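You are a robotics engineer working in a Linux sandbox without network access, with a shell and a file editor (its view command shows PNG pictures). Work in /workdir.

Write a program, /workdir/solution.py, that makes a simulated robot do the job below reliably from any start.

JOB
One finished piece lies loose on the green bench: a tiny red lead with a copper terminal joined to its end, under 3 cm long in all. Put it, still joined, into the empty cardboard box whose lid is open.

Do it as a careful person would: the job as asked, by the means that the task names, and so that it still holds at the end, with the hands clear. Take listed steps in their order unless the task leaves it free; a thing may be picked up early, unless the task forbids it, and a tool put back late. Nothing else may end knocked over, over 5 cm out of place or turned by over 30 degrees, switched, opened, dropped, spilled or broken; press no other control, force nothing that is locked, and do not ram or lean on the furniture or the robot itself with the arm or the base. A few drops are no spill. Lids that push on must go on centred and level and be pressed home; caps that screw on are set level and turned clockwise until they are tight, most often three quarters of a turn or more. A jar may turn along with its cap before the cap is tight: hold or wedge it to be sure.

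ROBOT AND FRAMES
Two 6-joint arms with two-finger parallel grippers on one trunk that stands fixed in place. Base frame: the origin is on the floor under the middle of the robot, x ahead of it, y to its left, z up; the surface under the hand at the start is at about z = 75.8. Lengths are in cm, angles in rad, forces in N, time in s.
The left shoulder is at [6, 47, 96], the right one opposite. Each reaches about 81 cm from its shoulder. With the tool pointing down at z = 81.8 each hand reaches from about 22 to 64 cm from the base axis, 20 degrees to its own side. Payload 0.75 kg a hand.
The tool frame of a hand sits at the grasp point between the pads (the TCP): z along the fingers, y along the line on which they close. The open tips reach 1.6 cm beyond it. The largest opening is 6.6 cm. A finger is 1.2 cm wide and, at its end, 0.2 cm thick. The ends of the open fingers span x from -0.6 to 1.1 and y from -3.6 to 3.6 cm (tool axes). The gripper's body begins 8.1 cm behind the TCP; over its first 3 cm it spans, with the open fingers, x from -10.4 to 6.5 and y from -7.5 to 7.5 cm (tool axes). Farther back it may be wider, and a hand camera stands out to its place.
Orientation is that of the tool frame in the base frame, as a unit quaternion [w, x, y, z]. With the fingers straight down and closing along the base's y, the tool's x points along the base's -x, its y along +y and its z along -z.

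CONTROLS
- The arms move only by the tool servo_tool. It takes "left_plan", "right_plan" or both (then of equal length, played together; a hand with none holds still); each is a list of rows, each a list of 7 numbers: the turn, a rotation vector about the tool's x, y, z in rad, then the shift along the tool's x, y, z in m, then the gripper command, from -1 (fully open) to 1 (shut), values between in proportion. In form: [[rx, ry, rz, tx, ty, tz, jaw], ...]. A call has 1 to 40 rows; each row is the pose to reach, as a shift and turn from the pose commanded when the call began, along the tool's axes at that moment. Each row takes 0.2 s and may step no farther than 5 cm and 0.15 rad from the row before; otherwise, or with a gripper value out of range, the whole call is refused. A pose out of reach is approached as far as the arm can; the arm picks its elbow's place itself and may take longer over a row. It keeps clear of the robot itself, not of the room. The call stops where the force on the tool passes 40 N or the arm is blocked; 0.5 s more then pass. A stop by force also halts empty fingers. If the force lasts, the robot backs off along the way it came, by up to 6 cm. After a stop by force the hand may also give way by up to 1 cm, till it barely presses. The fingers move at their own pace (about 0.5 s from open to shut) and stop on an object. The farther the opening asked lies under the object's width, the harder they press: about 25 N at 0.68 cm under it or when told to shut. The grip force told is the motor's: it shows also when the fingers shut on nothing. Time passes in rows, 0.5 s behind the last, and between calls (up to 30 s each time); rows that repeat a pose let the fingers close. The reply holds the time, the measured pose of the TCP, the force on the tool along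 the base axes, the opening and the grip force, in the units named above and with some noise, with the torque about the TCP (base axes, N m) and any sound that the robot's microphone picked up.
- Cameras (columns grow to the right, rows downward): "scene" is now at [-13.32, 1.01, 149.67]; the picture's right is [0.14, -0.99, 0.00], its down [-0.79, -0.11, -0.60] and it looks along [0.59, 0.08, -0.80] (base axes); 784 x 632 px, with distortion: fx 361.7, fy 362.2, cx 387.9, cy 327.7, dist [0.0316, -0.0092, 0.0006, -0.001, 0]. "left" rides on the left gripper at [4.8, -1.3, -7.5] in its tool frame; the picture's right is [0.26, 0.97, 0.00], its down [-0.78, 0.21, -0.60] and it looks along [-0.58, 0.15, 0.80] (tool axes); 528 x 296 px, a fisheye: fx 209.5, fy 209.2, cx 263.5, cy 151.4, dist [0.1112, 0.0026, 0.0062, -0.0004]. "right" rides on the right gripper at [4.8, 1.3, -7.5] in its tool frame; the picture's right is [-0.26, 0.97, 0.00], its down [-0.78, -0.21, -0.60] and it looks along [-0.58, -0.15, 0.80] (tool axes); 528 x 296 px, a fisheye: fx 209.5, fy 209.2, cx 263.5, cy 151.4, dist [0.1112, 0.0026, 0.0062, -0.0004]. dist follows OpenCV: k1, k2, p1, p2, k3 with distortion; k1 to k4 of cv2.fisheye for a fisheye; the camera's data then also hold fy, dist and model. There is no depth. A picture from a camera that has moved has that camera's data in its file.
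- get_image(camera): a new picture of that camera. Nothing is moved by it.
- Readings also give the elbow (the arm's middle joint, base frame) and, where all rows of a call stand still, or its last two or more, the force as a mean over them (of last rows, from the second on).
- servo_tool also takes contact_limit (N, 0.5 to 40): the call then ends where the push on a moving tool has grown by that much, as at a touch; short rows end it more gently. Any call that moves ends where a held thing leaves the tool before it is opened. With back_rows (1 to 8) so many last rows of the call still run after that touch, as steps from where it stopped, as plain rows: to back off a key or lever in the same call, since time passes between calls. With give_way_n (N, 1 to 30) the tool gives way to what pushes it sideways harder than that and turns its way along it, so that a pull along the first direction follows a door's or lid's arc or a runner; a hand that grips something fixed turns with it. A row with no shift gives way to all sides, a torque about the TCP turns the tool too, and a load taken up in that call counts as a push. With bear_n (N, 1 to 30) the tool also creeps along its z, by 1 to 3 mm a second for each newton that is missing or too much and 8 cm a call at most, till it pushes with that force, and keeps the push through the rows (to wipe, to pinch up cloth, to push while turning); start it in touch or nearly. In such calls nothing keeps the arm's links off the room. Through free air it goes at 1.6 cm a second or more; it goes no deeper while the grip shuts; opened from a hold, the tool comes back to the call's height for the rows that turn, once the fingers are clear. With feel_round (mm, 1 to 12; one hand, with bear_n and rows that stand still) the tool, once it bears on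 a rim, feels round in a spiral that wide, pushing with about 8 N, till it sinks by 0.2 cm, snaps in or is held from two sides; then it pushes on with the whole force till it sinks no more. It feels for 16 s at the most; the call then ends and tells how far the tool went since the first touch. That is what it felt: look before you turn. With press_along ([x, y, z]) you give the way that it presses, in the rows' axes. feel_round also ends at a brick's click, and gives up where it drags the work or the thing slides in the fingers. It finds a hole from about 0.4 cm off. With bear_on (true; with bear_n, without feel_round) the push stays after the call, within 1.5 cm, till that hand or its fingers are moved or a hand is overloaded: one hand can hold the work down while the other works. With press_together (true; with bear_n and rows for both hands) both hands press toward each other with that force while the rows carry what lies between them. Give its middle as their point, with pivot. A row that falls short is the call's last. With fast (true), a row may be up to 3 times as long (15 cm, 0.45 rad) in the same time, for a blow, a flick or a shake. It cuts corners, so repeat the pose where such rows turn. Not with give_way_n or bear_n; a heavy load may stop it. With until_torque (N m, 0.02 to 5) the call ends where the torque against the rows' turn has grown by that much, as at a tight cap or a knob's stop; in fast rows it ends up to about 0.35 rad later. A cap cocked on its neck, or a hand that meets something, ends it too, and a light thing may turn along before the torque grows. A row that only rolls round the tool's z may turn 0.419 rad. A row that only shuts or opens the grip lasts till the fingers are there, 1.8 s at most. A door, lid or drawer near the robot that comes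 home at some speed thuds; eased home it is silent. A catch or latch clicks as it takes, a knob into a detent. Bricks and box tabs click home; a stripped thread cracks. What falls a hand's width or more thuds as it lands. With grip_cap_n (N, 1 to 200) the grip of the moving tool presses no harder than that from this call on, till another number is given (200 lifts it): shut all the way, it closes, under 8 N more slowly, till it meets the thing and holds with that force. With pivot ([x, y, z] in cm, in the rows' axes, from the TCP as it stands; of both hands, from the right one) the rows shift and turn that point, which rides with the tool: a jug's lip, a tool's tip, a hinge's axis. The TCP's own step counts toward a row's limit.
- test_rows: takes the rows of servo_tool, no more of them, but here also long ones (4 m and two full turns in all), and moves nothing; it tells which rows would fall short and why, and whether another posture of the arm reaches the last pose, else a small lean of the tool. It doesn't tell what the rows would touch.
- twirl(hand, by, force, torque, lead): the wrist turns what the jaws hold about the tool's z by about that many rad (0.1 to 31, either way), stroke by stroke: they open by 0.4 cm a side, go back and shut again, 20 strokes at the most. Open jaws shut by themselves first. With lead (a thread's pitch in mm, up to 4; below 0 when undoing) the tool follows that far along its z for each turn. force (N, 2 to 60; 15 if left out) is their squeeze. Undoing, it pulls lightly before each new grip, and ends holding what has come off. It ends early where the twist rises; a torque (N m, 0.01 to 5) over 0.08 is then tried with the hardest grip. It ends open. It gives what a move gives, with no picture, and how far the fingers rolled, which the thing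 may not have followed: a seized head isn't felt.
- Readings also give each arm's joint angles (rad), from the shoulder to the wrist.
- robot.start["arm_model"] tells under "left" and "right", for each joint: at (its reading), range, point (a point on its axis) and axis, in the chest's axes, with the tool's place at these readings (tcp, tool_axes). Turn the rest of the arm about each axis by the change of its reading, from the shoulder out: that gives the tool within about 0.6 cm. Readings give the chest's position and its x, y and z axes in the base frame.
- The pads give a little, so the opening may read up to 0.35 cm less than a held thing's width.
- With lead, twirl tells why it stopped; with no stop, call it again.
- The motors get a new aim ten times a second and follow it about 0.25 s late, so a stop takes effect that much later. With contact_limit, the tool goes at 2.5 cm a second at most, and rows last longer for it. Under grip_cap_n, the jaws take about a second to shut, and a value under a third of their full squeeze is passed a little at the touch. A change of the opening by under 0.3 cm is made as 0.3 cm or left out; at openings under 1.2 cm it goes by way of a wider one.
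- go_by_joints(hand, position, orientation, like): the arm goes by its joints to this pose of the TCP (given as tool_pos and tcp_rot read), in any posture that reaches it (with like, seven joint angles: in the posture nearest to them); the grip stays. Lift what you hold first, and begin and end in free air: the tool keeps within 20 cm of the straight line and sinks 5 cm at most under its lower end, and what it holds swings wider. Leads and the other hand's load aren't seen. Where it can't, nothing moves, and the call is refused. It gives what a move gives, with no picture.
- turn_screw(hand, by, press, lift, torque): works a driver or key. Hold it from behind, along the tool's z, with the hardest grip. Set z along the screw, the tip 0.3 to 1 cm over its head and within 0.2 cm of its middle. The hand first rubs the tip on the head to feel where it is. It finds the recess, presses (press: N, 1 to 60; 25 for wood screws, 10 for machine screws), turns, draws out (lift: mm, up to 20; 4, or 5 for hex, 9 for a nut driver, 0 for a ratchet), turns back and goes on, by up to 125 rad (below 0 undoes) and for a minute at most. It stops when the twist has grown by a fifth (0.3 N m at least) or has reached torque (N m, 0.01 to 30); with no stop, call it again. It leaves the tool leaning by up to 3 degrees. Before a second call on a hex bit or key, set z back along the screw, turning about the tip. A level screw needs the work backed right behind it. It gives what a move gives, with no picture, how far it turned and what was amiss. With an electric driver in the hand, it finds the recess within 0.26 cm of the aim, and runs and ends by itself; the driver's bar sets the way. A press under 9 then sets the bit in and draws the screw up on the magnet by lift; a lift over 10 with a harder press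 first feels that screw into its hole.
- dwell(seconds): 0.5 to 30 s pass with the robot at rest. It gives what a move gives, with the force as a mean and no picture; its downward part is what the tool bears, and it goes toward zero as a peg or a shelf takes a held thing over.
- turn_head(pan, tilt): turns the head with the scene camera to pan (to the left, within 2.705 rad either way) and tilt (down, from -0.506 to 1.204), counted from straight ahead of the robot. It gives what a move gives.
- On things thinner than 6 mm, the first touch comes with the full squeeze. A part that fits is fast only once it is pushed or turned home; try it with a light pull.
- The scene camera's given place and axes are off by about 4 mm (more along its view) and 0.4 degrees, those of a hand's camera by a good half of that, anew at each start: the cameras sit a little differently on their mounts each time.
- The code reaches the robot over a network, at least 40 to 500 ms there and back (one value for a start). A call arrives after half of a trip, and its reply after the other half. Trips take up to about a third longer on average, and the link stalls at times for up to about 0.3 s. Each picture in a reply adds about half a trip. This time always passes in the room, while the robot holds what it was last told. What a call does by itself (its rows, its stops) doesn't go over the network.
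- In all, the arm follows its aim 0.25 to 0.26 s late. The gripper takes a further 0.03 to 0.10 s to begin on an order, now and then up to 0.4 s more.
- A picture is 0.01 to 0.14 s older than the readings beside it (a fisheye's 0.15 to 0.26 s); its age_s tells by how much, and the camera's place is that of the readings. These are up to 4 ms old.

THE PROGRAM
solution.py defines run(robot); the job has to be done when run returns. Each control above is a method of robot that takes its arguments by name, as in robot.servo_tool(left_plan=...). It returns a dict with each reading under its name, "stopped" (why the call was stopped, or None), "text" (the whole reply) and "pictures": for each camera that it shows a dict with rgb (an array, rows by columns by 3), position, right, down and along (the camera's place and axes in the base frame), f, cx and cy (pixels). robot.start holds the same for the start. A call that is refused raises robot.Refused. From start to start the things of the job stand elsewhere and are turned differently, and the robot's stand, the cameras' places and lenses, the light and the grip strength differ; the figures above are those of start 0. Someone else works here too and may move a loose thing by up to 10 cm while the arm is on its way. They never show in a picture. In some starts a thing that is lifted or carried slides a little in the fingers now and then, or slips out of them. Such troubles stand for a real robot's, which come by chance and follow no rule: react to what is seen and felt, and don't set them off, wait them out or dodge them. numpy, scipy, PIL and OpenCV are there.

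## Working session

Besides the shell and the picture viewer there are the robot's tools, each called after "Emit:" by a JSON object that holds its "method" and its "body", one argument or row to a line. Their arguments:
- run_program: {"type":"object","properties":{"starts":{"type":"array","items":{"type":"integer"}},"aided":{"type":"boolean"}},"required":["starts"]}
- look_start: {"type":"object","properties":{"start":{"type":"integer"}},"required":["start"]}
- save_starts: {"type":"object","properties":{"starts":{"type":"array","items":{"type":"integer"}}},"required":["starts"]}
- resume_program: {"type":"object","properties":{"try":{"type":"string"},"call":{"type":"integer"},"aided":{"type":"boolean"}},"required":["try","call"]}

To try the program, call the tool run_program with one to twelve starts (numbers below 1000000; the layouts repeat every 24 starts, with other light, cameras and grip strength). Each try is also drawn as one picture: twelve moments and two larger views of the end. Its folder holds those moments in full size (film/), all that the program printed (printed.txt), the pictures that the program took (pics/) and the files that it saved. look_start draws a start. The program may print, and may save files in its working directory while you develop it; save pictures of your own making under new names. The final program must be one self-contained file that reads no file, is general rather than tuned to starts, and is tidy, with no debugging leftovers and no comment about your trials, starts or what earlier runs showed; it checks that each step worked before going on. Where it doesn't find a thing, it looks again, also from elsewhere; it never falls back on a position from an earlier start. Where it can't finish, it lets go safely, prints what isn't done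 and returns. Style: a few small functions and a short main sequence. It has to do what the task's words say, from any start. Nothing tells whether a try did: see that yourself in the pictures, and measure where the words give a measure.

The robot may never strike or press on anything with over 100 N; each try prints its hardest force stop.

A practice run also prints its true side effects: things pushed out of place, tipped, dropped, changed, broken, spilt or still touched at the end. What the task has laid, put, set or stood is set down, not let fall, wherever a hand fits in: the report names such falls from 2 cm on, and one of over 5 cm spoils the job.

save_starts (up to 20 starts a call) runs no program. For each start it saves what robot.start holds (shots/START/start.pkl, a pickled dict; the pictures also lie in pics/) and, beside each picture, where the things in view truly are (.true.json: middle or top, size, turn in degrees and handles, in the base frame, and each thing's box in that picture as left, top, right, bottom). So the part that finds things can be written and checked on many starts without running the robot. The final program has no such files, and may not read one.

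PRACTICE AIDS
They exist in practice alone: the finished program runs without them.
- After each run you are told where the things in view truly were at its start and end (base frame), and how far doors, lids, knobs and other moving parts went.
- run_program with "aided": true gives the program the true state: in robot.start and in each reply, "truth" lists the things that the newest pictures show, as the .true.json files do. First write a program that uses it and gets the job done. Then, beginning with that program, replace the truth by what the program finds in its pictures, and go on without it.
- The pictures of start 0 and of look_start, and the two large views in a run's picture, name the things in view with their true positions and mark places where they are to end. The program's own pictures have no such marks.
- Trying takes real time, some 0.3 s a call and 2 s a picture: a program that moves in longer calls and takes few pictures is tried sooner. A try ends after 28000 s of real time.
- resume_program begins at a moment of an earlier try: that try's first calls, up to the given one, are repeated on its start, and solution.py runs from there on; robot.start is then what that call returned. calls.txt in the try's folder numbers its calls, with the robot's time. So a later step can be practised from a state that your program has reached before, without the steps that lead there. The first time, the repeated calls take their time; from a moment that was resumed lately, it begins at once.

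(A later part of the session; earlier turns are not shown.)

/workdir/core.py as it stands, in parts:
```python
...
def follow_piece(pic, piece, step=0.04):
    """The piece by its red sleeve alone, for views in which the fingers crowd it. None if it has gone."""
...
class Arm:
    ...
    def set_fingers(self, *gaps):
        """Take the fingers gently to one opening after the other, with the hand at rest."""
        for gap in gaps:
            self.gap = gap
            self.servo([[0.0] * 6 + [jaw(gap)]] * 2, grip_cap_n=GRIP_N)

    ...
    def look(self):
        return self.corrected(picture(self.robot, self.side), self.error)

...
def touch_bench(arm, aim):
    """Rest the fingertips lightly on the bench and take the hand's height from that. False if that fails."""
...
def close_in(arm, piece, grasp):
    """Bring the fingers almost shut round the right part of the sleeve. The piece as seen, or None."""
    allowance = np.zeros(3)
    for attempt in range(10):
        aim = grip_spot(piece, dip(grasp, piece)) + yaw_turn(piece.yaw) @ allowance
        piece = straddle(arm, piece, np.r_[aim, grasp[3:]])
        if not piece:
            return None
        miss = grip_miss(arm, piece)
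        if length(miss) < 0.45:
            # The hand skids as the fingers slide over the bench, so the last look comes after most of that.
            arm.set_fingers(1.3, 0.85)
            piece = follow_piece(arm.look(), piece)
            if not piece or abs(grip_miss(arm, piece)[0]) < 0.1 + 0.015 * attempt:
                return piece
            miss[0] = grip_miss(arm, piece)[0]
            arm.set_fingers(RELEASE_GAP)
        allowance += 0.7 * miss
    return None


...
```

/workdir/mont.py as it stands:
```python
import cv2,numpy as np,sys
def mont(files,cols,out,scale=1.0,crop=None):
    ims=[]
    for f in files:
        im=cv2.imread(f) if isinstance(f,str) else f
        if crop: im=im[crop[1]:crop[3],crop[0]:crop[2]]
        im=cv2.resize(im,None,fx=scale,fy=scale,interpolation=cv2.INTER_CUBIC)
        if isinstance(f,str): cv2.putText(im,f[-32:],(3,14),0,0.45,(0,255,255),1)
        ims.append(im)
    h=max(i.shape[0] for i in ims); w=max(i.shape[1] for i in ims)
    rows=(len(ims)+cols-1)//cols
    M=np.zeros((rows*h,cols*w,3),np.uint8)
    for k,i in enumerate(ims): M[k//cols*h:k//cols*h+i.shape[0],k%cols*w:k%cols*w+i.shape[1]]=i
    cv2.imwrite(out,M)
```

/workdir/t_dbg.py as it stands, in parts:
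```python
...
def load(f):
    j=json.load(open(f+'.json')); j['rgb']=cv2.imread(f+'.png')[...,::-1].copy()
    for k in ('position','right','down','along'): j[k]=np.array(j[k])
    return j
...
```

Emit:
{"method": "run_program", "body": {
  "starts": [14,17,33,30,35,44],
  "aided": true
}}

```text
start 14: the program ran to its end; ended at 698 s after 527 calls; force stops 0; side effects: none; picture: runs/033_start14/film.png
truly, at the start (base frame, cm): packing box middle [46.7, 12.2, 79.2], turned -13.0 degrees; packing box lid middle [49.9, 26.1, 86.4], turned to 150.0 degrees (shut 0.0, open 150.0); power bank middle [35.5, 37.0, 77.1], turned -98.0 degrees; earphone cord middle [46.1, 36.2, 76.1]; parts scale tare button middle [58.4, 5.5, 77.9], slid to -0.0 (shut 0.0, open 0.2); parts scoop middle [66.0, -15.0, 77.6], turned 0.0 degrees; used blue glove middle [46.7, 47.0, 81.3]; teal scrap pail middle [46.4, 47.4, 81.3], turned -90.0 degrees; earphone middle [39.3, 46.2, 76.7], turned -85.0 degrees
truly, at the end (base frame, cm): joined copper terminal middle [36.5, -5.3, 76.2], turned 77.0 degrees; packing box middle [46.7, 12.2, 79.2], turned -13.0 degrees; joined red lead middle [37.6, -5.4, 76.2], turned 77.0 degrees; parts scale tare button middle [58.4, 5.5, 77.9], slid to -0.0 (shut 0.0, open 0.2); parts scoop middle [66.0, -15.0, 77.6], turned 0.0 degrees; packing box lid middle [49.9, 26.1, 86.4], turned to 150.0 degrees (shut 0.0, open 150.0); parts scale middle [67.0, 11.0, 76.9], turned -90.0 degrees; power bank middle [35.5, 37.0, 77.1], turned -98.0 degrees; earphone cord middle [46.1, 36.2, 76.1]
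truly, parts that move: packing box lid turns from 0 (shut) to 150 (open) degrees: 150 at the start, 150 to 150 on the way, 150 at the end; parts scale tare button slides from 0 (shut) to 2 (open) mm: -0 at the start, -0 to -0 on the way, -0 at the end
12 cycles

start 17: the program ran to its end; ended at 703 s after 528 calls; force stops 1, the hardest at 80 N; side effects: terminal on the floor; lead on the floor; lead was pushed out of place; lead came off; picture: runs/033_start17/film.png
truly, at the start (base frame, cm): packing box middle [36.6, 3.2, 79.2], turned -1.0 degrees; packing box lid middle [36.9, 17.5, 86.4], turned to 150.0 degrees (shut 0.0, open 150.0); parts scale tare button middle [58.4, -4.5, 77.9], slid to -0.0 (shut 0.0, open 0.2); parts scoop middle [66.0, -25.0, 77.6], turned 0.0 degrees; power bank middle [35.5, 27.0, 77.1], turned -98.0 degrees; earphone cord middle [46.1, 26.2, 76.1]; parts scale middle [67.0, 1.0, 76.9], turned -90.0 degrees
truly, at the end (base frame, cm): packing box middle [36.6, 3.2, 79.2], turned -1.0 degrees; parts scale tare button middle [58.4, -4.5, 77.9], slid to -0.0 (shut 0.0, open 0.2); parts scoop middle [66.0, -25.0, 77.6], turned 0.0 degrees; packing box lid middle [36.9, 17.5, 86.4], turned to 150.0 degrees (shut 0.0, open 150.0); parts scale middle [67.0, 1.0, 76.9], turned -90.0 degrees; tea bottle cap middle [53.3, 50.7, 93.3], turned -162.0 degrees; earphone middle [39.3, 36.2, 76.7], turned -85.0 degrees; used blue glove middle [46.7, 37.0, 81.3]; power bank middle [35.5, 27.0, 77.1], turned -98.0 degrees; teal scrap pail middle [46.4, 37.4, 81.3], turned -90.0 degrees; phone middle [40.6, 49.8, 76.4], turned -102.0 degrees; tea bottle middle [53.3, 50.7, 85.0], turned -162.0 degrees; earphone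 cord middle [46.1, 26.2, 76.1]; nipper handle middle [37.9, 68.3, 76.5], turned to -0.0 degrees (shut 0.0, open 13.0)
truly, parts that move: packing box lid turns from 0 (shut) to 150 (open) degrees: 150 at the start, 150 to 150 on the way, 150 at the end; parts scale tare button slides from 0 (shut) to 2 (open) mm: -0 at the start, -0 to -0 on the way, -0 at the end; nipper handle turns from 0 (shut) to 13 (open) degrees: -0 at the start, -0 to -0 on the way, -0 at the end
11 cycles

start 33: the program ran to its end; ended at 698 s after 657 calls; force stops 0; side effects: none; picture: runs/033_start33/film.png
truly, at the start (base frame, cm): packing box middle [38.1, 6.7, 79.2], turned 7.0 degrees; packing box lid middle [36.4, 20.9, 86.4], turned to 150.0 degrees (shut 0.0, open 150.0); power bank middle [30.5, 37.0, 77.1], turned -98.0 degrees; parts scale tare button middle [53.4, 5.5, 77.9], slid to -0.0 (shut 0.0, open 0.2); earphone cord middle [41.1, 36.2, 76.1]; parts scoop middle [61.0, -15.0, 77.6], turned 0.0 degrees; earphone jack middle [51.6, 30.0, 76.3], turned -90.0 degrees
truly, at the end (base frame, cm): joined copper terminal middle [34.0, -4.4, 76.2], turned 128.0 degrees; packing box middle [38.4, 6.9, 79.2], turned 8.0 degrees; joined red lead middle [34.8, -3.6, 76.2], turned 128.0 degrees; parts scale tare button middle [53.4, 5.5, 77.9], slid to -0.0 (shut 0.0, open 0.2); packing box lid middle [36.4, 21.0, 86.4], turned to 150.0 degrees (shut 0.0, open 150.0); parts scoop middle [61.0, -15.0, 77.6], turned 0.0 degrees; parts scale middle [62.0, 11.0, 76.9], turned -90.0 degrees; earphone jack middle [51.6, 30.0, 76.3], turned -90.0 degrees; power bank middle [30.5, 37.0, 77.1], turned -98.0 degrees
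truly, parts that move: packing box lid turns from 0 (shut) to 150 (open) degrees: 150 at the start, 150 to 150 on the way, 150 at the end; parts scale tare button slides from 0 (shut) to 2 (open) mm: -0 at the start, -0 to -0 on the way, -0 at the end
12 cycles

start 30: the program ran to its end; ended at 621 s after 430 calls; force stops 0; side effects: none; picture: runs/033_start30/film.png
truly, at the start (base frame, cm): packing box middle [53.0, 1.9, 79.2], turned -35.0 degrees; packing box lid middle [61.1, 13.6, 86.4], turned to 150.0 degrees (shut 0.0, open 150.0); parts scoop middle [57.3, -36.1, 77.6], turned -45.0 degrees
truly, at the end (base frame, cm): joined copper terminal middle [43.1, -9.1, 76.3], turned -34.0 degrees; packing box middle [53.0, 1.9, 79.2], turned -35.0 degrees; joined red lead middle [44.1, -9.7, 76.2], turned -34.0 degrees; packing box lid middle [61.1, 13.6, 86.4], turned to 150.0 degrees (shut 0.0, open 150.0); parts scoop middle [57.3, -36.1, 77.6], turned -45.0 degrees; parts scale middle [76.4, -18.4, 76.9], turned -135.0 degrees; earphone jack middle [82.4, 2.4, 76.3], turned -135.0 degrees; earphone cord middle [79.4, 14.2, 76.1]; power bank middle [72.5, 22.3, 77.1], turned -143.0 degrees
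truly, parts that move: packing box lid turns from 0 (shut) to 150 (open) degrees: 150 at the start, 150 to 150 on the way, 150 at the end; parts scale tare button slides from 0 (shut) to 2 (open) mm: -0 at the start, -0 to -0 on the way, -0 at the end
12 cycles

start 35: the program ran to its end; ended at 467 s after 460 calls; force stops 0; side effects: none; picture: runs/033_start35/film.png
truly, at the start (base frame, cm): joined copper terminal middle [32.0, -15.0, 76.3], turned 0.0 degrees; packing box middle [34.4, 13.2, 79.2], turned -88.0 degrees; packing box lid middle [48.7, 13.6, 86.4], turned to 150.0 degrees (shut 0.0, open 150.0); joined red lead middle [33.1, -14.9, 76.2], turned 0.0 degrees; power bank middle [30.5, 27.0, 77.1], turned -98.0 degrees; earphone cord middle [41.1, 26.2, 76.1]; parts scale tare button middle [53.4, -4.5, 77.9], slid to -0.0 (shut 0.0, open 0.2); used blue glove middle [41.7, 37.0, 81.3]; teal scrap pail middle [41.4, 37.4, 81.3], turned -90.0 degrees; parts scoop middle [61.0, -25.0, 77.6], turned 0.0 degrees; earphone middle [34.3, 36.2, 76.7], turned -85.0 degrees; parts scale middle [62.0, 1.0, 76.9], turned -90.0 degrees; tea bottle cap middle [48.3, 50.7, 93.3], turned -162.0 degrees
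truly, at the end (base frame, cm): joined copper terminal middle [32.3, -14.4, 76.3], turned -31.0 degrees; packing box middle [34.4, 13.2, 79.2], turned -88.0 degrees; joined red lead middle [33.3, -14.9, 76.2], turned -31.0 degrees; parts scale tare button middle [53.4, -4.5, 77.9], slid to -0.0 (shut 0.0, open 0.2); parts scoop middle [61.0, -25.0, 77.6], turned 0.0 degrees; tea bottle cap middle [48.3, 50.7, 93.3], turned -162.0 degrees; used blue glove middle [41.7, 37.0, 81.3]; teal scrap pail middle [41.4, 37.4, 81.3], turned -90.0 degrees; packing box lid middle [48.7, 13.6, 86.4], turned to 150.0 degrees (shut 0.0, open 150.0); earphone middle [34.3, 36.2, 76.7], turned -85.0 degrees; parts scale middle [62.0, 1.0, 76.9], turned -90.0 degrees; power bank middle [30.5, 27.0, 77.1], turned -98.0 degrees; phone middle [35.6, 49.8, 76.4], turned -102.0 degrees; tea bottle middle [48.3, 50.7, 85.0], turned -162.0 degrees; earphone cord middle [41.1, 26.2, 76.1]; nipper handle middle [32.9, 68.3, 76.5], turned to -0.0 degrees (shut 0.0, open 13.0)
truly, parts that move: packing box lid turns from 0 (shut) to 150 (open) degrees: 150 at the start, 150 to 150 on the way, 150 at the end; parts scale tare button slides from 0 (shut) to 2 (open) mm: -0 at the start, -0 to -0 on the way, -0 at the end; nipper handle turns from 0 (shut) to 13 (open) degrees: -0 at the start, -0 to -0 on the way, -0 at the end
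12 cycles

start 44: the program ran to its end; ended at 707 s after 701 calls; force stops 0; side effects: none; picture: runs/033_start44/film.png
truly, at the start (base frame, cm): packing box middle [54.2, 3.3, 79.2], turned -36.0 degrees; packing box lid middle [62.5, 14.8, 86.4], turned to 150.0 degrees (shut 0.0, open 150.0); parts scoop middle [57.3, -29.0, 77.6], turned -45.0 degrees; parts scale tare button middle [66.4, -9.1, 77.9], slid to -0.0 (shut 0.0, open 0.2)
truly, at the end (base frame, cm): joined copper terminal middle [49.0, -1.6, 76.2], turned 83.0 degrees; packing box middle [58.5, 4.5, 79.2], turned -25.0 degrees; joined red lead middle [50.1, -1.6, 76.2], turned 83.0 degrees; parts scale tare button middle [66.4, -9.1, 77.9], slid to -0.0 (shut 0.0, open 0.2); packing box lid middle [64.6, 17.4, 86.4], turned to 150.0 degrees (shut 0.0, open 150.0); parts scoop middle [57.3, -29.0, 77.6], turned -45.0 degrees; parts scale middle [76.4, -11.3, 76.9], turned -135.0 degrees; power bank middle [72.5, 29.4, 77.1], turned -143.0 degrees
truly, parts that move: packing box lid turns from 0 (shut) to 150 (open) degrees: 150 at the start, 150 to 150 on the way, 150 at the end; parts scale tare button slides from 0 (shut) to 2 (open) mm: -0 at the start, -0 to -0 on the way, -0 at the end
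12 cycles
```

```bash
cd /workdir && for d in runs/033_*; do echo == $d; sed 's/ |-|-|-|-|-//' $d/lines.txt; done
```

```text
== runs/033_start14
0 l sk -2 dip 9 side -3 [-0.31/0.24 *-0.50/0.22 0.18/-0.05 *0.11/-0.12] d -0.06 0.11 0.02 0.29/8 tilt 87>88 z 78.4
1 l sk 2 dip 21 side -1 [-0.24/0.33 *-0.51/0.14 0.23/0.05 *-0.00/0.04] d -0.09 0.14 -0.02 0.29/8 tilt 87>89 z 78.3
2 l sk -1 dip 11 side -3 [-0.10/0.20 *-0.29/0.09 0.10/0.05 *-0.02/0.08] d -0.05 0.02 -0.01 0.29/8 tilt 87>94 z 78.5
3 l sk -0 dip 11 side -3 [-0.20/0.33 *-0.33/0.19 0.08/0.15 *-0.08/0.08] d -0.09 0.03 0.00 0.29/8 tilt 87>90 z 78.5
4 l sk -3 dip 20 side -2 [-0.02/0.12 *-0.28/0.19 0.06/0.22 *-0.04/0.20] d -0.16 0.05 -0.01 0.29/8 tilt 90>89 z 78.4
5 l sk -3 dip 11 side -3 [-0.24/0.41 0.05/-0.18 *-0.08/-0.29] d -0.08 0.06 0.01 0.29/9 tilt 89>90 z 78.4
6 l sk 2 dip 10 side -3 [-0.38/0.35 -0.04/0.07 *-0.19/-0.01 0.31/-0.09 *0.08/-0.05] d -0.03 0.12 0.00 0.29/8 tilt 89>91 z 77.9
7 l sk -7 dip 23 side 0 [-0.20/0.38 *-0.32/0.36 0.03/0.16 *-0.11/0.30] d -0.07 0.01 0.04 0.29/8 tilt 89>90 z 78.3
8 l sk 1 dip 11 side -2 [-0.16/0.25 *-0.26/0.18 0.05/0.13 *-0.16/0.03 0.19/-0.08 *0.05/-0.22] d -0.12 0.01 0.01 0.29/9 tilt 89>91 z 78.4
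9 l sk 2 dip 11 side -2 [-0.25/0.22 *-0.39/0.13 0.04/0.08 *-0.08/-0.08] d -0.11 0.10 -0.02 0.29/8 tilt 89>90 z 78.3
10 l sk 5 dip 21 side -3 [-0.35/0.55 -0.01/0.06 *-0.09/-0.00] d -0.14 0.04 0.02 0.29/8 tilt 89>90 z 78.2
11 l sk -2 dip 10 side -2 [-0.18/0.33 *-0.40/0.28 0.18/0.03 *-0.04/-0.05] d -0.06 0.07 -0.02 0.29/8 tilt 89>90 z 78.4
== runs/033_start17
0 r sk 3 dip 5 side 1 [-0.05/-0.10 *-0.13/-0.21 0.35/0.27 *0.27/0.07 0.12/0.06 *0.01/-0.12] d -0.04 -0.01 0.00 0.29/9 tilt 87>87 z 79.3
1 r sk 4 dip 23 side -0 [0.04/-0.06 *-0.04/-0.12] d -0.07 -0.05 -0.01 0.29/8 tilt 87>87 z 79.2
2 r sk 4 dip 7 side 0 [-0.32/-0.23 *-0.42/-0.13 0.38/0.11 *0.35/0.18 0.19/0.11 *0.18/-0.05 0.03/-0.06 *-0.18/-0.09 0.30/0.20 *0.26/0.11 -0.22/-0.22 *-0.38/-0.16 -0.12/-0.06 *-0.16/0.04] d -0.02 -0.04 -0.01 0.32/8 tilt 87>89 z 79.4
3 r sk -2 dip 9 side -2 [-0.10/-0.11 *-0.08/-0.16] d -0.03 0.04 -0.02 0.36/8 tilt 87>89 z 78.9
4 r sk 6 dip 18 side -4 [0.36/0.31 0.08/-0.27 *0.06/-0.13] d 0.00 -0.06 -0.04 0.29/8 tilt 87>89 z 79.1
5 r sk 7 dip 7 side 0 [0.00/-0.13 *-0.17/-0.27 -0.12/-0.08 *-0.05/-0.21] d -0.00 0.04 0.00 0.36/8 tilt 87>89 z 79.3
6 r sk 2 dip 6 side 1 [0.24/0.26 *0.10/0.17] d 0.00 -0.12 0.00 0.29/8 tilt 87>87 z 79.3
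7 r sk 8 dip 24 side -1 [0.22/-0.06 *0.03/-0.19] d -0.03 -0.01 -0.01 0.25/8 tilt 87>88 z 79.1
8 r sk -6 dip 5 side -1 [-0.23/-0.21 *-0.26/-0.16 0.53/0.34 -0.02/-0.01 *0.09/0.07] d 0.04 0.10 -0.01 0.29/9 tilt 87>91 z 79.5
9 r sk 8 dip 8 side -2 [0.23/0.14 *0.17/0.16 -0.06/0.01 *-0.30/-0.06 0.13/-0.06 *-0.14/-0.13 0.57/0.06 -0.14/-0.13 *-0.34/-0.15 0.26/0.10 *0.14/0.11] d -0.12 -0.10 -0.01 0.29/9 tilt 87>88 z 79.6
10 r sk 7 dip 23 side -6 [0.15/-0.05 *-0.03/-0.14] d -0.09 0.08 0.21 0.00/11 tilt 87>None z 0 |-|thud,STOP  the force on the tool passed ,pop|thud, thud|-|-
== runs/033_start30
0 r sk 7 dip 6 side -3 [0.24/-0.27 *0.27/-0.30 -0.12/0.23 *-0.09/-0.00] d -0.01 0.06 -0.01 0.36/8 tilt 87>88 z 78.3
1 r sk 5 dip 5 side 1 [0.06/0.18 *0.02/-0.01] d -0.01 -0.05 0.00 0.36/8 tilt 87>87 z 78.6
2 r sk 6 dip 8 side -2 [0.17/-0.09 *0.15/-0.29 -0.07/0.22 *-0.02/-0.07] d -0.02 0.05 -0.02 0.28/8 tilt 89>90 z 78.2
3 r sk 5 dip 9 side -1 [0.01/0.07 *0.03/-0.14] d -0.00 -0.03 -0.02 0.28/8 tilt 89>85 z 78.2
4 r sk 2 dip 5 side 1 [0.12/-0.22 *0.15/-0.03 -0.08/0.30 *-0.24/0.24 0.16/0.30 *0.08/0.08] d -0.03 -0.04 -0.00 0.28/7 tilt 89>89 z 78.2
5 r sk -1 dip 9 side -1 [0.10/-0.03 *0.02/-0.09] d -0.05 0.07 -0.02 0.28/8 tilt 89>90 z 78.3
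6 r sk 7 dip 6 side -3 [0.06/-0.03 *-0.02/-0.18] d -0.06 0.15 -0.03 0.28/8 tilt 89>90 z 78.2
7 r sk 0 dip 5 side 1 [0.03/0.04 *-0.03/-0.04] d -0.08 -0.20 0.02 0.26/12 tilt 89>91 z 78.8
8 r sk 3 dip 4 side -0 [-0.05/-0.06 *-0.07/-0.23] d -0.01 0.02 -0.02 0.28/8 tilt 89>90 z 78.4
9 r sk -5 dip 9 side -1 [0.07/-0.01 *0.03/-0.26] d 0.01 0.25 -0.01 0.28/8 tilt 89>90 z 78.2
10 r sk -3 dip 17 side 2 [0.08/-0.19 *-0.09/-0.09] d 0.00 -0.31 0.05 0.28/8 tilt 89>90 z 78.7
11 r sk 0 dip 4 side 0 [-0.01/-0.00 *-0.20/0.31 0.19/0.08 *0.13/0.28 0.16/0.16 *-0.01/0.23] d 0.02 -0.08 0.01 0.28/7 tilt 87>87 z 78.5
== runs/033_start33
0 l sk 9 dip 21 side 0 [0.24/-0.04 *0.15/-0.17 -0.10/0.23 *-0.28/0.17 0.03/-0.05 *-0.05/0.14] d -0.06 0.06 -0.00 0.29/8 tilt 87>88 z 78.3
1 l sk 6 dip 19 side -1 [0.15/-0.12 *0.11/-0.17 -0.05/0.13 *-0.21/0.16 0.44/0.11 -0.17/-0.07 *-0.23/-0.22 0.11/-0.04 *0.00/-0.03] d -0.06 0.10 0.00 0.24/17 tilt 87>88 z 78.5
2 l sk 3 dip 17 side -1 [0.12/-0.25 *0.15/-0.22 0.04/0.09 *0.05/0.02] d -0.03 0.09 -0.01 0.29/8 tilt 87>88 z 78.5
3 l sk 2 dip 17 side -3 [-0.03/0.27 *-0.20/0.22 0.69/-0.31 -0.28/0.13 *-0.39/0.15 -0.08/0.16 *-0.13/0.05] d -0.05 0.13 -0.01 0.29/9 tilt 87>89 z 78.6
4 l sk 4 dip 22 side -4 [0.29/-0.20 *0.22/-0.15 0.05/0.06 *0.03/0.16] d -0.03 0.21 -0.01 0.29/8 tilt 87>90 z 78.3
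5 l sk 5 dip 14 side -3 [-0.06/0.28 *-0.22/0.24 0.20/-0.23 *0.13/-0.29 0.08/-0.19 *0.12/-0.13] d -0.01 0.03 -0.01 0.24/18 tilt 89>90 z 78.2
6 l sk 2 dip 15 side -3 [0.06/0.09 *-0.29/-0.15 0.41/0.08 *0.38/0.16 -0.05/-0.30 *-0.08/-0.30] d -0.01 0.19 0.01 0.29/8 tilt 90>90 z 78.3 |-|pop|snap|-|-
7 l sk 0 dip 15 side -3 [-0.07/0.12 *-0.24/0.03 0.27/0.21 *0.08/-0.04] d -0.00 0.08 -0.01 0.29/8 tilt 89>90 z 78.1
8 l sk 2 dip 15 side -3 [0.08/0.07 *-0.01/-0.16] d -0.01 0.17 -0.02 0.29/8 tilt 89>90 z 78.1
9 l sk 0 dip 14 side -3 [0.08/-0.04 *-0.12/0.00 0.09/0.05 *-0.15/-0.16 0.20/-0.27 *0.22/-0.29 0.03/0.24 *-0.11/0.33] d -0.02 0.11 -0.01 0.26/9 tilt 89>90 z 78.2
10 l sk -1 dip 15 side -3 [-0.01/0.74 -0.00/-0.56 0.07/-0.40 *-0.02/-0.28] d -0.06 0.18 -0.01 0.29/9 tilt 89>91 z 78.2
11 l sk -1 dip 14 side -4 [0.01/0.39 *-0.07/0.29] d -0.02 0.04 -0.03 0.26/8 tilt 89>92 z 78.3
== runs/033_start35
0 r sk -6 dip 6 side -1 [0.05/0.01 *-0.01/0.01] d -0.03 0.02 -0.01 0.29/9 tilt 87>88 z 79.2
1 r sk 2 dip 18 side -1 [-0.03/-0.11 *-0.18/-0.28 0.17/-0.11 *0.02/-0.17] d -0.01 -0.03 -0.01 0.29/8 tilt 87>88 z 79.2
2 r sk -0 dip 4 side -3 [-0.09/-0.01 *-0.15/0.17 0.06/0.05 *0.03/0.31] d 0.03 -0.11 -0.02 0.26/8 tilt 87>87 z 79.1
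3 r sk 1 dip 6 side 3 [-0.08/-0.05 *-0.30/-0.26 0.21/0.18 *0.05/-0.02] d 0.09 0.00 -0.02 0.29/9 tilt 87>87 z 79.3
4 r sk -3 dip 21 side 1 [0.06/-0.19 *-0.17/-0.13 0.23/0.08 *0.02/-0.03] d -0.07 -0.04 0.01 0.29/8 tilt 87>89 z 79.3
5 r sk -2 dip 6 side 0 [-0.01/-0.16 *-0.06/-0.23] d -0.06 -0.04 0.00 0.35/8 tilt 87>89 z 79.1
6 r sk -4 dip 8 side 1 [-0.00/0.10 *-0.12/0.10 0.10/0.06 *0.08/0.07] d -0.01 0.03 -0.00 0.27/9 tilt 87>87 z 79.1
7 r sk -6 dip 21 side -2 [0.18/0.15 *0.20/0.07 0.00/0.00 *-0.04/-0.00] d -0.06 -0.06 0.01 0.27/9 tilt 87>87 z 79.0
8 r sk 4 dip 8 side 0 [0.02/0.27 *-0.16/0.13 0.04/0.13 *-0.01/0.11] d -0.00 -0.14 0.02 0.29/8 tilt 87>90 z 79.2
9 r sk -6 dip 9 side -2 [-0.06/-0.12 *-0.14/-0.08 0.12/-0.00 *0.06/-0.04] d -0.03 0.07 0.00 0.29/8 tilt 87>87 z 78.9
10 r sk -0 dip 17 side 2 [0.09/0.03 *0.02/0.01] d -0.04 -0.04 0.00 0.29/8 tilt 89>91 z 79.0
11 r sk -3 dip 7 side -3 [0.00/-0.09 *-0.13/-0.05 -0.02/0.22 *-0.03/0.18] d 0.02 -0.01 -0.03 0.27/8 tilt 89>90 z 78.9
== runs/033_start44
0 l sk 16 dip 23 side 2 [0.15/0.49 -0.44/-0.11 -0.32/0.13 *-0.63/-0.02 0.32/-0.14 *0.13/-0.17] d -0.08 -0.17 -0.03 0.29/8 tilt 87>90 z 78.8
1 l sk 6 dip 21 side 0 [-0.19/0.36 *-0.23/0.31 -0.28/0.22 *-0.31/0.19 0.04/-0.06 *-0.11/-0.24] d -0.08 -0.04 -0.00 0.27/8 tilt 90>88 z 78.7
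2 l sk 5 dip 22 side -2 [-0.18/0.42 -0.05/0.10 *-0.20/-0.06 0.09/-0.05 *-0.12/0.17] d -0.04 -0.00 -0.02 0.26/9 tilt 87>92 z 78.5
3 l sk 2 dip 25 side -3 [-0.34/0.50 0.12/0.17 *-0.07/0.15] d -0.08 -0.01 -0.02 0.27/8 tilt 90>90 z 78.4
4 l sk 0 dip 26 side -3 [-0.08/0.49 0.13/-0.06 *-0.22/-0.24 0.20/0.03 *0.01/0.00] d -0.05 0.06 -0.01 0.27/8 tilt 89>90 z 78.5
5 l sk 1 dip 24 side -3 [-0.06/0.27 *-0.29/0.23 0.23/0.17 *0.00/0.05] d -0.16 0.06 -0.01 0.29/8 tilt 89>90 z 78.3
6 l sk 0 dip 24 side -3 [-0.03/0.38 *-0.21/0.28 0.12/0.09 *-0.14/-0.08 0.04/0.02 *-0.17/-0.20 0.43/-0.05 *0.25/-0.01 0.02/0.17 *-0.25/0.02 0.17/-0.11 *0.03/-0.12] d -0.21 0.09 -0.01 0.29/8 tilt 89>90 z 78.4
7 l sk 1 dip 23 side -4 [-0.10/0.37 *-0.27/0.23 0.11/0.23 *-0.12/0.11 0.38/-0.11 *-0.05/-0.08] d -0.02 0.10 0.01 0.29/8 tilt 89>90 z 78.2
8 l sk 0 dip 25 side -4 [0.04/0.38 *-0.12/0.27 0.06/0.07 *-0.21/0.01 0.15/0.10 *-0.11/0.03] d -0.08 -0.02 -0.02 0.29/8 tilt 89>90 z 78.3
9 l sk 1 dip 26 side -4 [-0.01/0.33 *-0.22/0.24 -0.10/0.13 *-0.31/0.11 0.19/0.15 *-0.01/0.02] d -0.12 0.18 0.00 0.29/9 tilt 89>90 z 78.2
10 l sk 0 dip 26 side -3 [-0.28/0.55 -0.06/0.08 *-0.20/-0.02 0.27/-0.08 *0.06/-0.16] d -0.10 0.03 -0.02 0.29/8 tilt 89>86 z 78.1
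11 l sk 0 dip 26 side -3 [-0.26/0.39 0.22/0.12 *-0.12/-0.04 -0.03/-0.04 *-0.20/-0.17 0.24/0.02 *-0.19/-0.07 0.87/-0.10 0.14/-0.20 *-0.00/-0.24] d -0.11 0.11 0.02 0.29/8 tilt 89>91 z 78.3
```

```bash
cd /workdir && python - <<'E'
import glob,re,pickle,cv2,numpy as np
from mont import mont
rows=[]
for f in glob.glob('runs/025_*/lines.txt')+glob.glob('runs/03[023]_*/lines.txt')+glob.glob('runs/019_*/printed.txt'):
    for l in open(f):
        m=re.search(r'dip (-?\d+) side (-?\d+)',l)
        if not m or 'f0.55' in l: continue
        z=float(re.search(r' z (\S+)',l).group(1))
        rows.append((int(m.group(1)),abs(int(m.group(2))),'pop' in l or z<70, z<77 or 'STOP' in l))
R=np.array(rows)
for dl,dh in ((-9,12),(13,40)):
    for sl,sh in ((0,1),(2,3),(4,4),(5,9)):
        k=(R[:,0]>=dl)&(R[:,0]<=dh)&(R[:,1]>=sl)&(R[:,1]<=sh); print('dip',dl,dh,'side',sl,sh,'n',k.sum(),'broken/lost',R[k,2].sum(),'any trouble',(R[k,2]|R[k,3]).sum())
ims=[]
for run,ks in (('033_start17',(0,1,7,10)),('033_start33',(0,6)),('033_start44',(0,6)),('033_start14',(0,1)),('033_start30',(0,7))):
    L=pickle.load(open(f'runs/{run}/log.pkl','rb'))
    for k in ks:
        for p,pose,gap in L[k][1][-2:]:
            im=cv2.resize(p['rgb'][...,::-1][70:160,225:305],None,fx=3,fy=3,interpolation=cv2.INTER_CUBIC); im=np.uint8(255*(im/255.)**0.7)
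            cv2.putText(im,f'{run[9:]}#{k} dip {L[k][0].split()[5]} gap {gap}',(2,14),0,0.48,(0,255,255),1); ims.append(im)
mont(ims,8,'v/a.png')
E
```

```text
dip -9 12 side 0 1 n 53 broken/lost 0 any trouble 0
dip -9 12 side 2 3 n 61 broken/lost 2 any trouble 2
dip -9 12 side 4 4 n 15 broken/lost 1 any trouble 1
dip -9 12 side 5 9 n 13 broken/lost 1 any trouble 1
dip 13 40 side 0 1 n 47 broken/lost 0 any trouble 3
dip 13 40 side 2 3 n 56 broken/lost 2 any trouble 4
dip 13 40 side 4 4 n 17 broken/lost 0 any trouble 0
dip 13 40 side 5 9 n 13 broken/lost 2 any trouble 9
```

View /workdir/v/a.png

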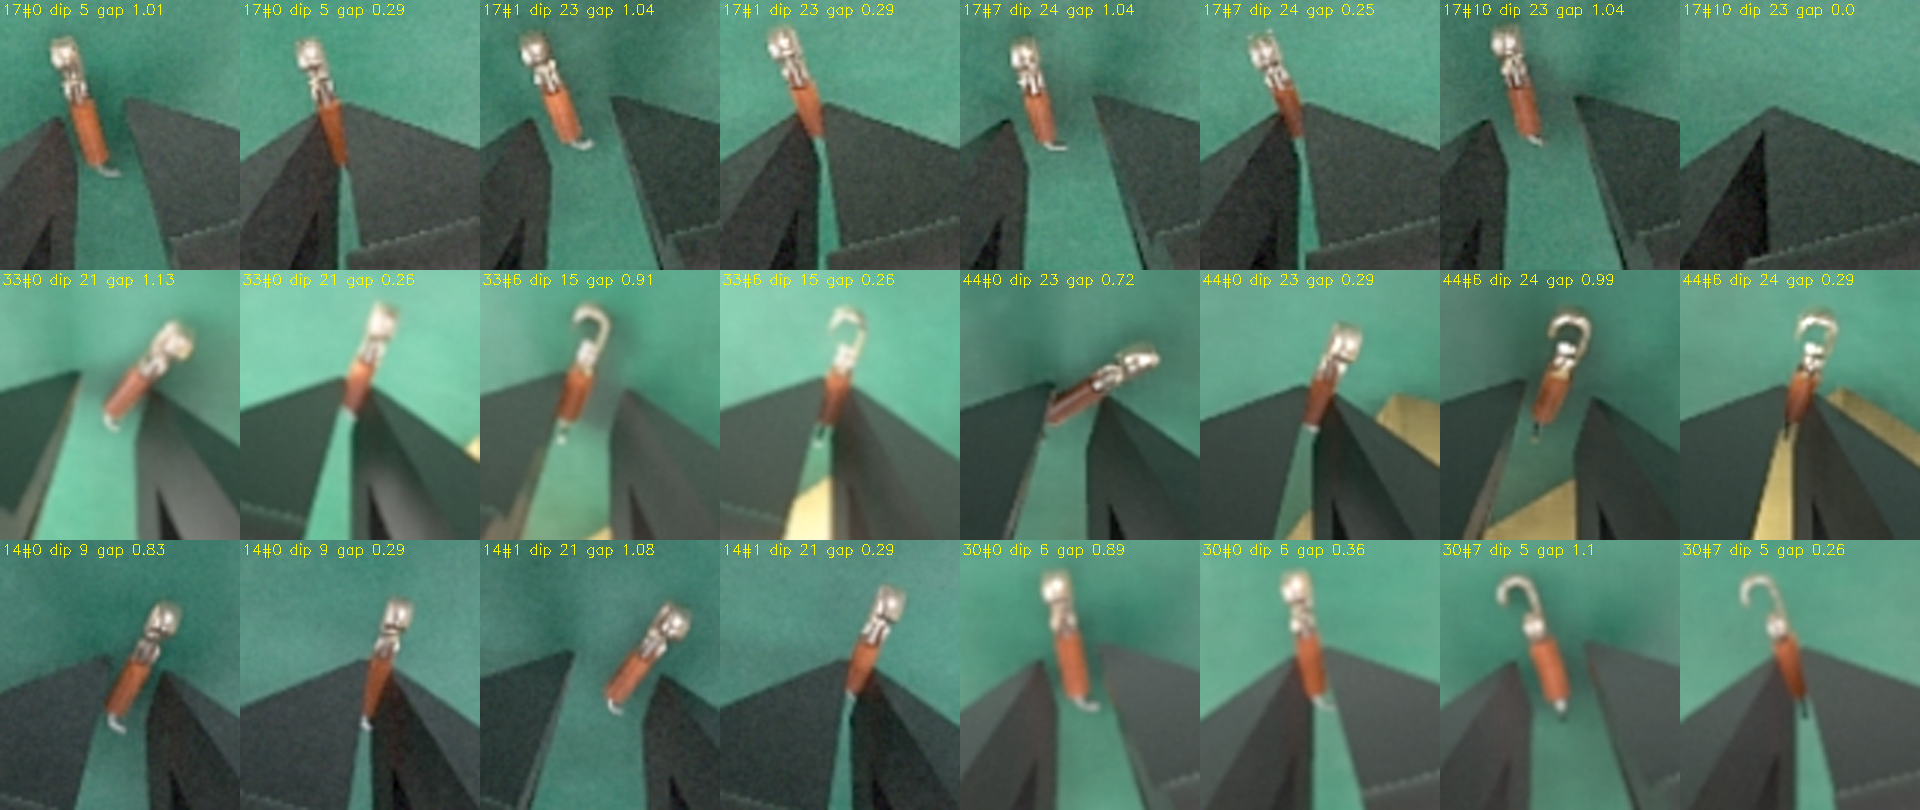

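```bash
cd /workdir && python - <<'E'
s=open('core.py').read()
def rep(a,b):
    global s
    assert s.count(a)==1,(s.count(a),a)
    s=s.replace(a,b)
rep('''    allowance = np.zeros(3)
''','''    allowance = np.array([0.1, 0.0, 0.0])
''')
rep('''            # The hand skids as the fingers slide over the bench, so the last look comes after most of that.
            arm.set_fingers(1.3, 0.85)
            piece = follow_piece(arm.look(), piece)
''','''            # Closing fingers let the hand skid, and a tilted hand loses touch: so touch and look once more.
            arm.set_fingers(1.3, 0.8)
            piece = touch_bench(arm, arm.pose()) and follow_piece(arm.look(), piece)
''')
rep("allowance += 0.7 * miss","allowance += miss / (attempt + 1.4)")
open('core.py','w').write(s)
E
cat > plan7.py <<'E'
SEED, CYCLES = 4, 10
def CHOOSE(rng, k):
    return rng.uniform(-0.15, 0.15), rng.uniform(0.3, 0.45), rng.choice([-1, 1]) * rng.uniform(0.08, 0.13)
E
cat core.py exp7_tail.py plan7.py > solution.py; python -c "import solution"
```

```text
(no output)
```

Emit:
{"method": "run_program", "body": {
  "starts": [17,35,25,31,11],
  "aided": true
}}

```text
start 17: the program ran to its end; ended at 536 s after 381 calls; force stops 0; side effects: none; picture: runs/034_start17/film.png
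truly, at the start (base frame, cm): packing box middle [36.6, 3.2, 79.2], turned -1.0 degrees; packing box lid middle [36.9, 17.5, 86.4], turned to 150.0 degrees (shut 0.0, open 150.0); parts scale tare button middle [58.4, -4.5, 77.9], slid to -0.0 (shut 0.0, open 0.2); parts scoop middle [66.0, -25.0, 77.6], turned 0.0 degrees; power bank middle [35.5, 27.0, 77.1], turned -98.0 degrees; earphone cord middle [46.1, 26.2, 76.1]; parts scale middle [67.0, 1.0, 76.9], turned -90.0 degrees
truly, at the end (base frame, cm): joined copper terminal middle [37.7, -15.9, 76.2], turned 110.0 degrees; packing box middle [36.6, 3.2, 79.2], turned -1.0 degrees; joined red lead middle [38.7, -15.4, 76.2], turned 110.0 degrees; parts scale tare button middle [58.4, -4.5, 77.9], slid to -0.0 (shut 0.0, open 0.2); parts scoop middle [66.0, -25.0, 77.6], turned 0.0 degrees; packing box lid middle [36.9, 17.5, 86.4], turned to 150.0 degrees (shut 0.0, open 150.0); parts scale middle [67.0, 1.0, 76.9], turned -90.0 degrees; tea bottle cap middle [53.3, 50.7, 93.3], turned -162.0 degrees; earphone middle [39.3, 36.2, 76.7], turned -85.0 degrees; used blue glove middle [46.7, 37.0, 81.3]; power bank middle [35.5, 27.0, 77.1], turned -98.0 degrees; teal scrap pail middle [46.4, 37.4, 81.3], turned -90.0 degrees; phone middle [40.6, 49.8, 76.4], turned -102.0 degrees; tea bottle middle [53.3, 50.7, 85.0], turned -162.0 degrees; earphone cord middle [46.1, 26.2, 76.1]; nipper handle middle [37.9, 68.3, 76.5], turned to -0.0 degrees (shut 0.0, open 13.0)
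truly, parts that move: packing box lid turns from 0 (shut) to 150 (open) degrees: 150 at the start, 150 to 150 on the way, 150 at the end; parts scale tare button slides from 0 (shut) to 2 (open) mm: -0 at the start, -0 to -0 on the way, -0 at the end; nipper handle turns from 0 (shut) to 13 (open) degrees: -0 at the start, -0 to -0 on the way, -0 at the end
10 cycles

start 35: the program ran to its end; ended at 392 s after 360 calls; force stops 0; side effects: lead was pushed out of place; lead came off; picture: runs/034_start35/film.png
truly, at the start (base frame, cm): joined copper terminal middle [32.0, -15.0, 76.3], turned 0.0 degrees; packing box middle [34.4, 13.2, 79.2], turned -88.0 degrees; packing box lid middle [48.7, 13.6, 86.4], turned to 150.0 degrees (shut 0.0, open 150.0); joined red lead middle [33.1, -14.9, 76.2], turned 0.0 degrees; power bank middle [30.5, 27.0, 77.1], turned -98.0 degrees; earphone cord middle [41.1, 26.2, 76.1]; parts scale tare button middle [53.4, -4.5, 77.9], slid to -0.0 (shut 0.0, open 0.2); used blue glove middle [41.7, 37.0, 81.3]; teal scrap pail middle [41.4, 37.4, 81.3], turned -90.0 degrees; parts scoop middle [61.0, -25.0, 77.6], turned 0.0 degrees; earphone middle [34.3, 36.2, 76.7], turned -85.0 degrees; parts scale middle [62.0, 1.0, 76.9], turned -90.0 degrees; tea bottle cap middle [48.3, 50.7, 93.3], turned -162.0 degrees
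truly, at the end (base frame, cm): joined copper terminal middle [32.4, -15.7, 76.2], turned 44.0 degrees; packing box middle [34.4, 13.2, 79.2], turned -88.0 degrees; joined red lead middle [33.5, -14.6, 76.2], turned -81.0 degrees; parts scale tare button middle [53.4, -4.5, 77.9], slid to -0.0 (shut 0.0, open 0.2); tea bottle cap middle [48.3, 50.7, 93.3], turned -162.0 degrees; parts scoop middle [61.0, -25.0, 77.6], turned 0.0 degrees; used blue glove middle [41.7, 37.0, 81.3]; teal scrap pail middle [41.4, 37.4, 81.3], turned -90.0 degrees; packing box lid middle [48.7, 13.6, 86.4], turned to 150.0 degrees (shut 0.0, open 150.0); earphone middle [34.3, 36.2, 76.7], turned -85.0 degrees; parts scale middle [62.0, 1.0, 76.9], turned -90.0 degrees; power bank middle [30.5, 27.0, 77.1], turned -98.0 degrees; phone middle [35.6, 49.8, 76.4], turned -102.0 degrees; tea bottle middle [48.3, 50.7, 85.0], turned -162.0 degrees; earphone cord middle [41.1, 26.2, 76.1]; earphone jack middle [51.6, 20.0, 76.3], turned -90.0 degrees
truly, parts that move: packing box lid turns from 0 (shut) to 150 (open) degrees: 150 at the start, 150 to 150 on the way, 150 at the end; parts scale tare button slides from 0 (shut) to 2 (open) mm: -0 at the start, -0 to -0 on the way, -0 at the end; nipper handle turns from 0 (shut) to 13 (open) degrees: -0 at the start, -0 to -0 on the way, -0 at the end
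8 cycles

start 25: the program ran to its end; ended at 564 s after 526 calls; force stops 0; side effects: none; picture: runs/034_start25/film.png
truly, at the start (base frame, cm): packing box middle [37.4, 8.5, 79.2], turned -6.0 degrees; packing box lid middle [39.0, 22.7, 86.4], turned to 150.0 degrees (shut 0.0, open 150.0); parts scale tare button middle [53.4, 0.5, 77.9], slid to -0.0 (shut 0.0, open 0.2); power bank middle [30.5, 32.0, 77.1], turned -98.0 degrees; earphone cord middle [41.1, 31.2, 76.1]; parts scoop middle [61.0, -20.0, 77.6], turned 0.0 degrees; earphone jack middle [51.6, 25.0, 76.3], turned -90.0 degrees; used blue glove middle [41.7, 42.0, 81.3]; parts scale middle [62.0, 6.0, 76.9], turned -90.0 degrees; teal scrap pail middle [41.4, 42.4, 81.3], turned -90.0 degrees; earphone middle [34.3, 41.2, 76.7], turned -85.0 degrees
truly, at the end (base frame, cm): joined copper terminal middle [32.3, -8.7, 76.2], turned 82.0 degrees; packing box middle [37.4, 8.5, 79.2], turned -6.0 degrees; joined red lead middle [33.4, -8.7, 76.2], turned 82.0 degrees; parts scale tare button middle [53.4, 0.5, 77.9], slid to -0.0 (shut 0.0, open 0.2); parts scoop middle [61.0, -20.0, 77.6], turned 0.0 degrees; packing box lid middle [39.0, 22.7, 86.4], turned to 150.0 degrees (shut 0.0, open 150.0); used blue glove middle [41.7, 42.0, 81.3]; tea bottle cap middle [48.3, 55.7, 93.3], turned -162.0 degrees; teal scrap pail middle [41.4, 42.4, 81.3], turned -90.0 degrees; power bank middle [30.5, 32.0, 77.1], turned -98.0 degrees; earphone middle [34.3, 41.2, 76.7], turned -85.0 degrees; parts scale middle [62.0, 6.0, 76.9], turned -90.0 degrees; phone middle [35.6, 54.8, 76.4], turned -102.0 degrees; tea bottle middle [48.3, 55.7, 85.0], turned -162.0 degrees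; earphone cord middle [41.1, 31.2, 76.1]
truly, parts that move: packing box lid turns from 0 (shut) to 150 (open) degrees: 150 at the start, 150 to 150 on the way, 150 at the end; parts scale tare button slides from 0 (shut) to 2 (open) mm: -0 at the start, -0 to -0 on the way, -0 at the end
10 cycles

start 31: the program ran to its end; ended at 479 s after 390 calls; force stops 0; side effects: none; picture: runs/034_start31/film.png
truly, at the start (base frame, cm): packing box middle [32.8, 13.1, 79.2], turned -40.0 degrees; packing box lid middle [41.9, 24.1, 86.4], turned to 150.0 degrees (shut 0.0, open 150.0); joined red lead middle [33.1, -9.9, 76.2], turned 0.0 degrees; power bank middle [30.5, 32.0, 77.1], turned -98.0 degrees; earphone cord middle [41.1, 31.2, 76.1]; parts scale tare button middle [53.4, 0.5, 77.9], slid to -0.0 (shut 0.0, open 0.2); earphone jack middle [51.6, 25.0, 76.3], turned -90.0 degrees; used blue glove middle [41.7, 42.0, 81.3]; parts scoop middle [61.0, -20.0, 77.6], turned 0.0 degrees; teal scrap pail middle [41.4, 42.4, 81.3], turned -90.0 degrees; parts scale middle [62.0, 6.0, 76.9], turned -90.0 degrees; earphone middle [34.3, 41.2, 76.7], turned -85.0 degrees
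truly, at the end (base frame, cm): joined copper terminal middle [32.3, -9.8, 76.3], turned 11.0 degrees; packing box middle [32.8, 13.1, 79.2], turned -40.0 degrees; joined red lead middle [33.3, -9.5, 76.2], turned 11.0 degrees; parts scale tare button middle [53.4, 0.5, 77.9], slid to -0.0 (shut 0.0, open 0.2); parts scoop middle [61.0, -20.0, 77.6], turned 0.0 degrees; used blue glove middle [41.7, 42.0, 81.3]; tea bottle cap middle [48.3, 55.7, 93.3], turned -162.0 degrees; teal scrap pail middle [41.4, 42.4, 81.3], turned -90.0 degrees; power bank middle [30.5, 32.0, 77.1], turned -98.0 degrees; packing box lid middle [41.9, 24.1, 86.4], turned to 150.0 degrees (shut 0.0, open 150.0); earphone middle [34.3, 41.2, 76.7], turned -85.0 degrees; parts scale middle [62.0, 6.0, 76.9], turned -90.0 degrees; phone middle [35.6, 54.8, 76.4], turned -102.0 degrees; tea bottle middle [48.3, 55.7, 85.0], turned -162.0 degrees; earphone cord middle [41.1, 31.2, 76.1]; earphone jack middle [51.6, 25.0, 76.3], turned -90.0 degrees
truly, parts that move: packing box lid turns from 0 (shut) to 150 (open) degrees: 150 at the start, 150 to 150 on the way, 150 at the end; parts scale tare button slides from 0 (shut) to 2 (open) mm: -0 at the start, -0 to -0 on the way, -0 at the end
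10 cycles

start 11: the program ran to its end; ended at 506 s after 461 calls; force stops 0; side effects: none; picture: runs/034_start11/film.png
truly, at the start (base frame, cm): joined copper terminal middle [32.0, -15.0, 76.3], turned 0.0 degrees; packing box middle [34.4, 13.2, 79.2], turned -88.0 degrees; packing box lid middle [48.7, 13.6, 86.4], turned to 150.0 degrees (shut 0.0, open 150.0); power bank middle [30.5, 27.0, 77.1], turned -98.0 degrees; earphone cord middle [41.1, 26.2, 76.1]; joined red lead middle [33.1, -14.9, 76.2], turned 0.0 degrees; used blue glove middle [41.7, 37.0, 81.3]; teal scrap pail middle [41.4, 37.4, 81.3], turned -90.0 degrees; earphone middle [34.3, 36.2, 76.7], turned -85.0 degrees; parts scale tare button middle [53.4, -4.5, 77.9], slid to -0.0 (shut 0.0, open 0.2); parts scale middle [62.0, 1.0, 76.9], turned -90.0 degrees; tea bottle cap middle [48.3, 50.7, 93.3], turned -162.0 degrees; tea bottle middle [48.3, 50.7, 85.0], turned -162.0 degrees
truly, at the end (base frame, cm): joined copper terminal middle [32.2, -14.4, 76.2], turned 95.0 degrees; packing box middle [34.4, 13.2, 79.2], turned -88.0 degrees; joined red lead middle [33.3, -14.2, 76.2], turned 95.0 degrees; parts scale tare button middle [53.4, -4.5, 77.9], slid to -0.0 (shut 0.0, open 0.2); tea bottle cap middle [48.3, 50.7, 93.3], turned -162.0 degrees; parts scoop middle [61.0, -25.0, 77.6], turned 0.0 degrees; used blue glove middle [41.7, 37.0, 81.3]; teal scrap pail middle [41.4, 37.4, 81.3], turned -90.0 degrees; packing box lid middle [48.7, 13.6, 86.4], turned to 150.0 degrees (shut 0.0, open 150.0); earphone middle [34.3, 36.2, 76.7], turned -85.0 degrees; parts scale middle [62.0, 1.0, 76.9], turned -90.0 degrees; phone middle [35.6, 49.8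, 76.4], turned -102.0 degrees; power bank middle [30.5, 27.0, 77.1], turned -98.0 degrees; tea bottle middle [48.3, 50.7, 85.0], turned -162.0 degrees; earphone cord middle [41.1, 26.2, 76.1]; earphone jack middle [51.6, 20.0, 76.3], turned -90.0 degrees
truly, parts that move: packing box lid turns from 0 (shut) to 150 (open) degrees: 150 at the start, 150 to 150 on the way, 150 at the end; parts scale tare button slides from 0 (shut) to 2 (open) mm: -0 at the start, -0 to -0 on the way, -0 at the end; nipper handle turns from 0 (shut) to 13 (open) degrees: -0 at the start, -0 to -0 on the way, -0 at the end
10 cycles
```

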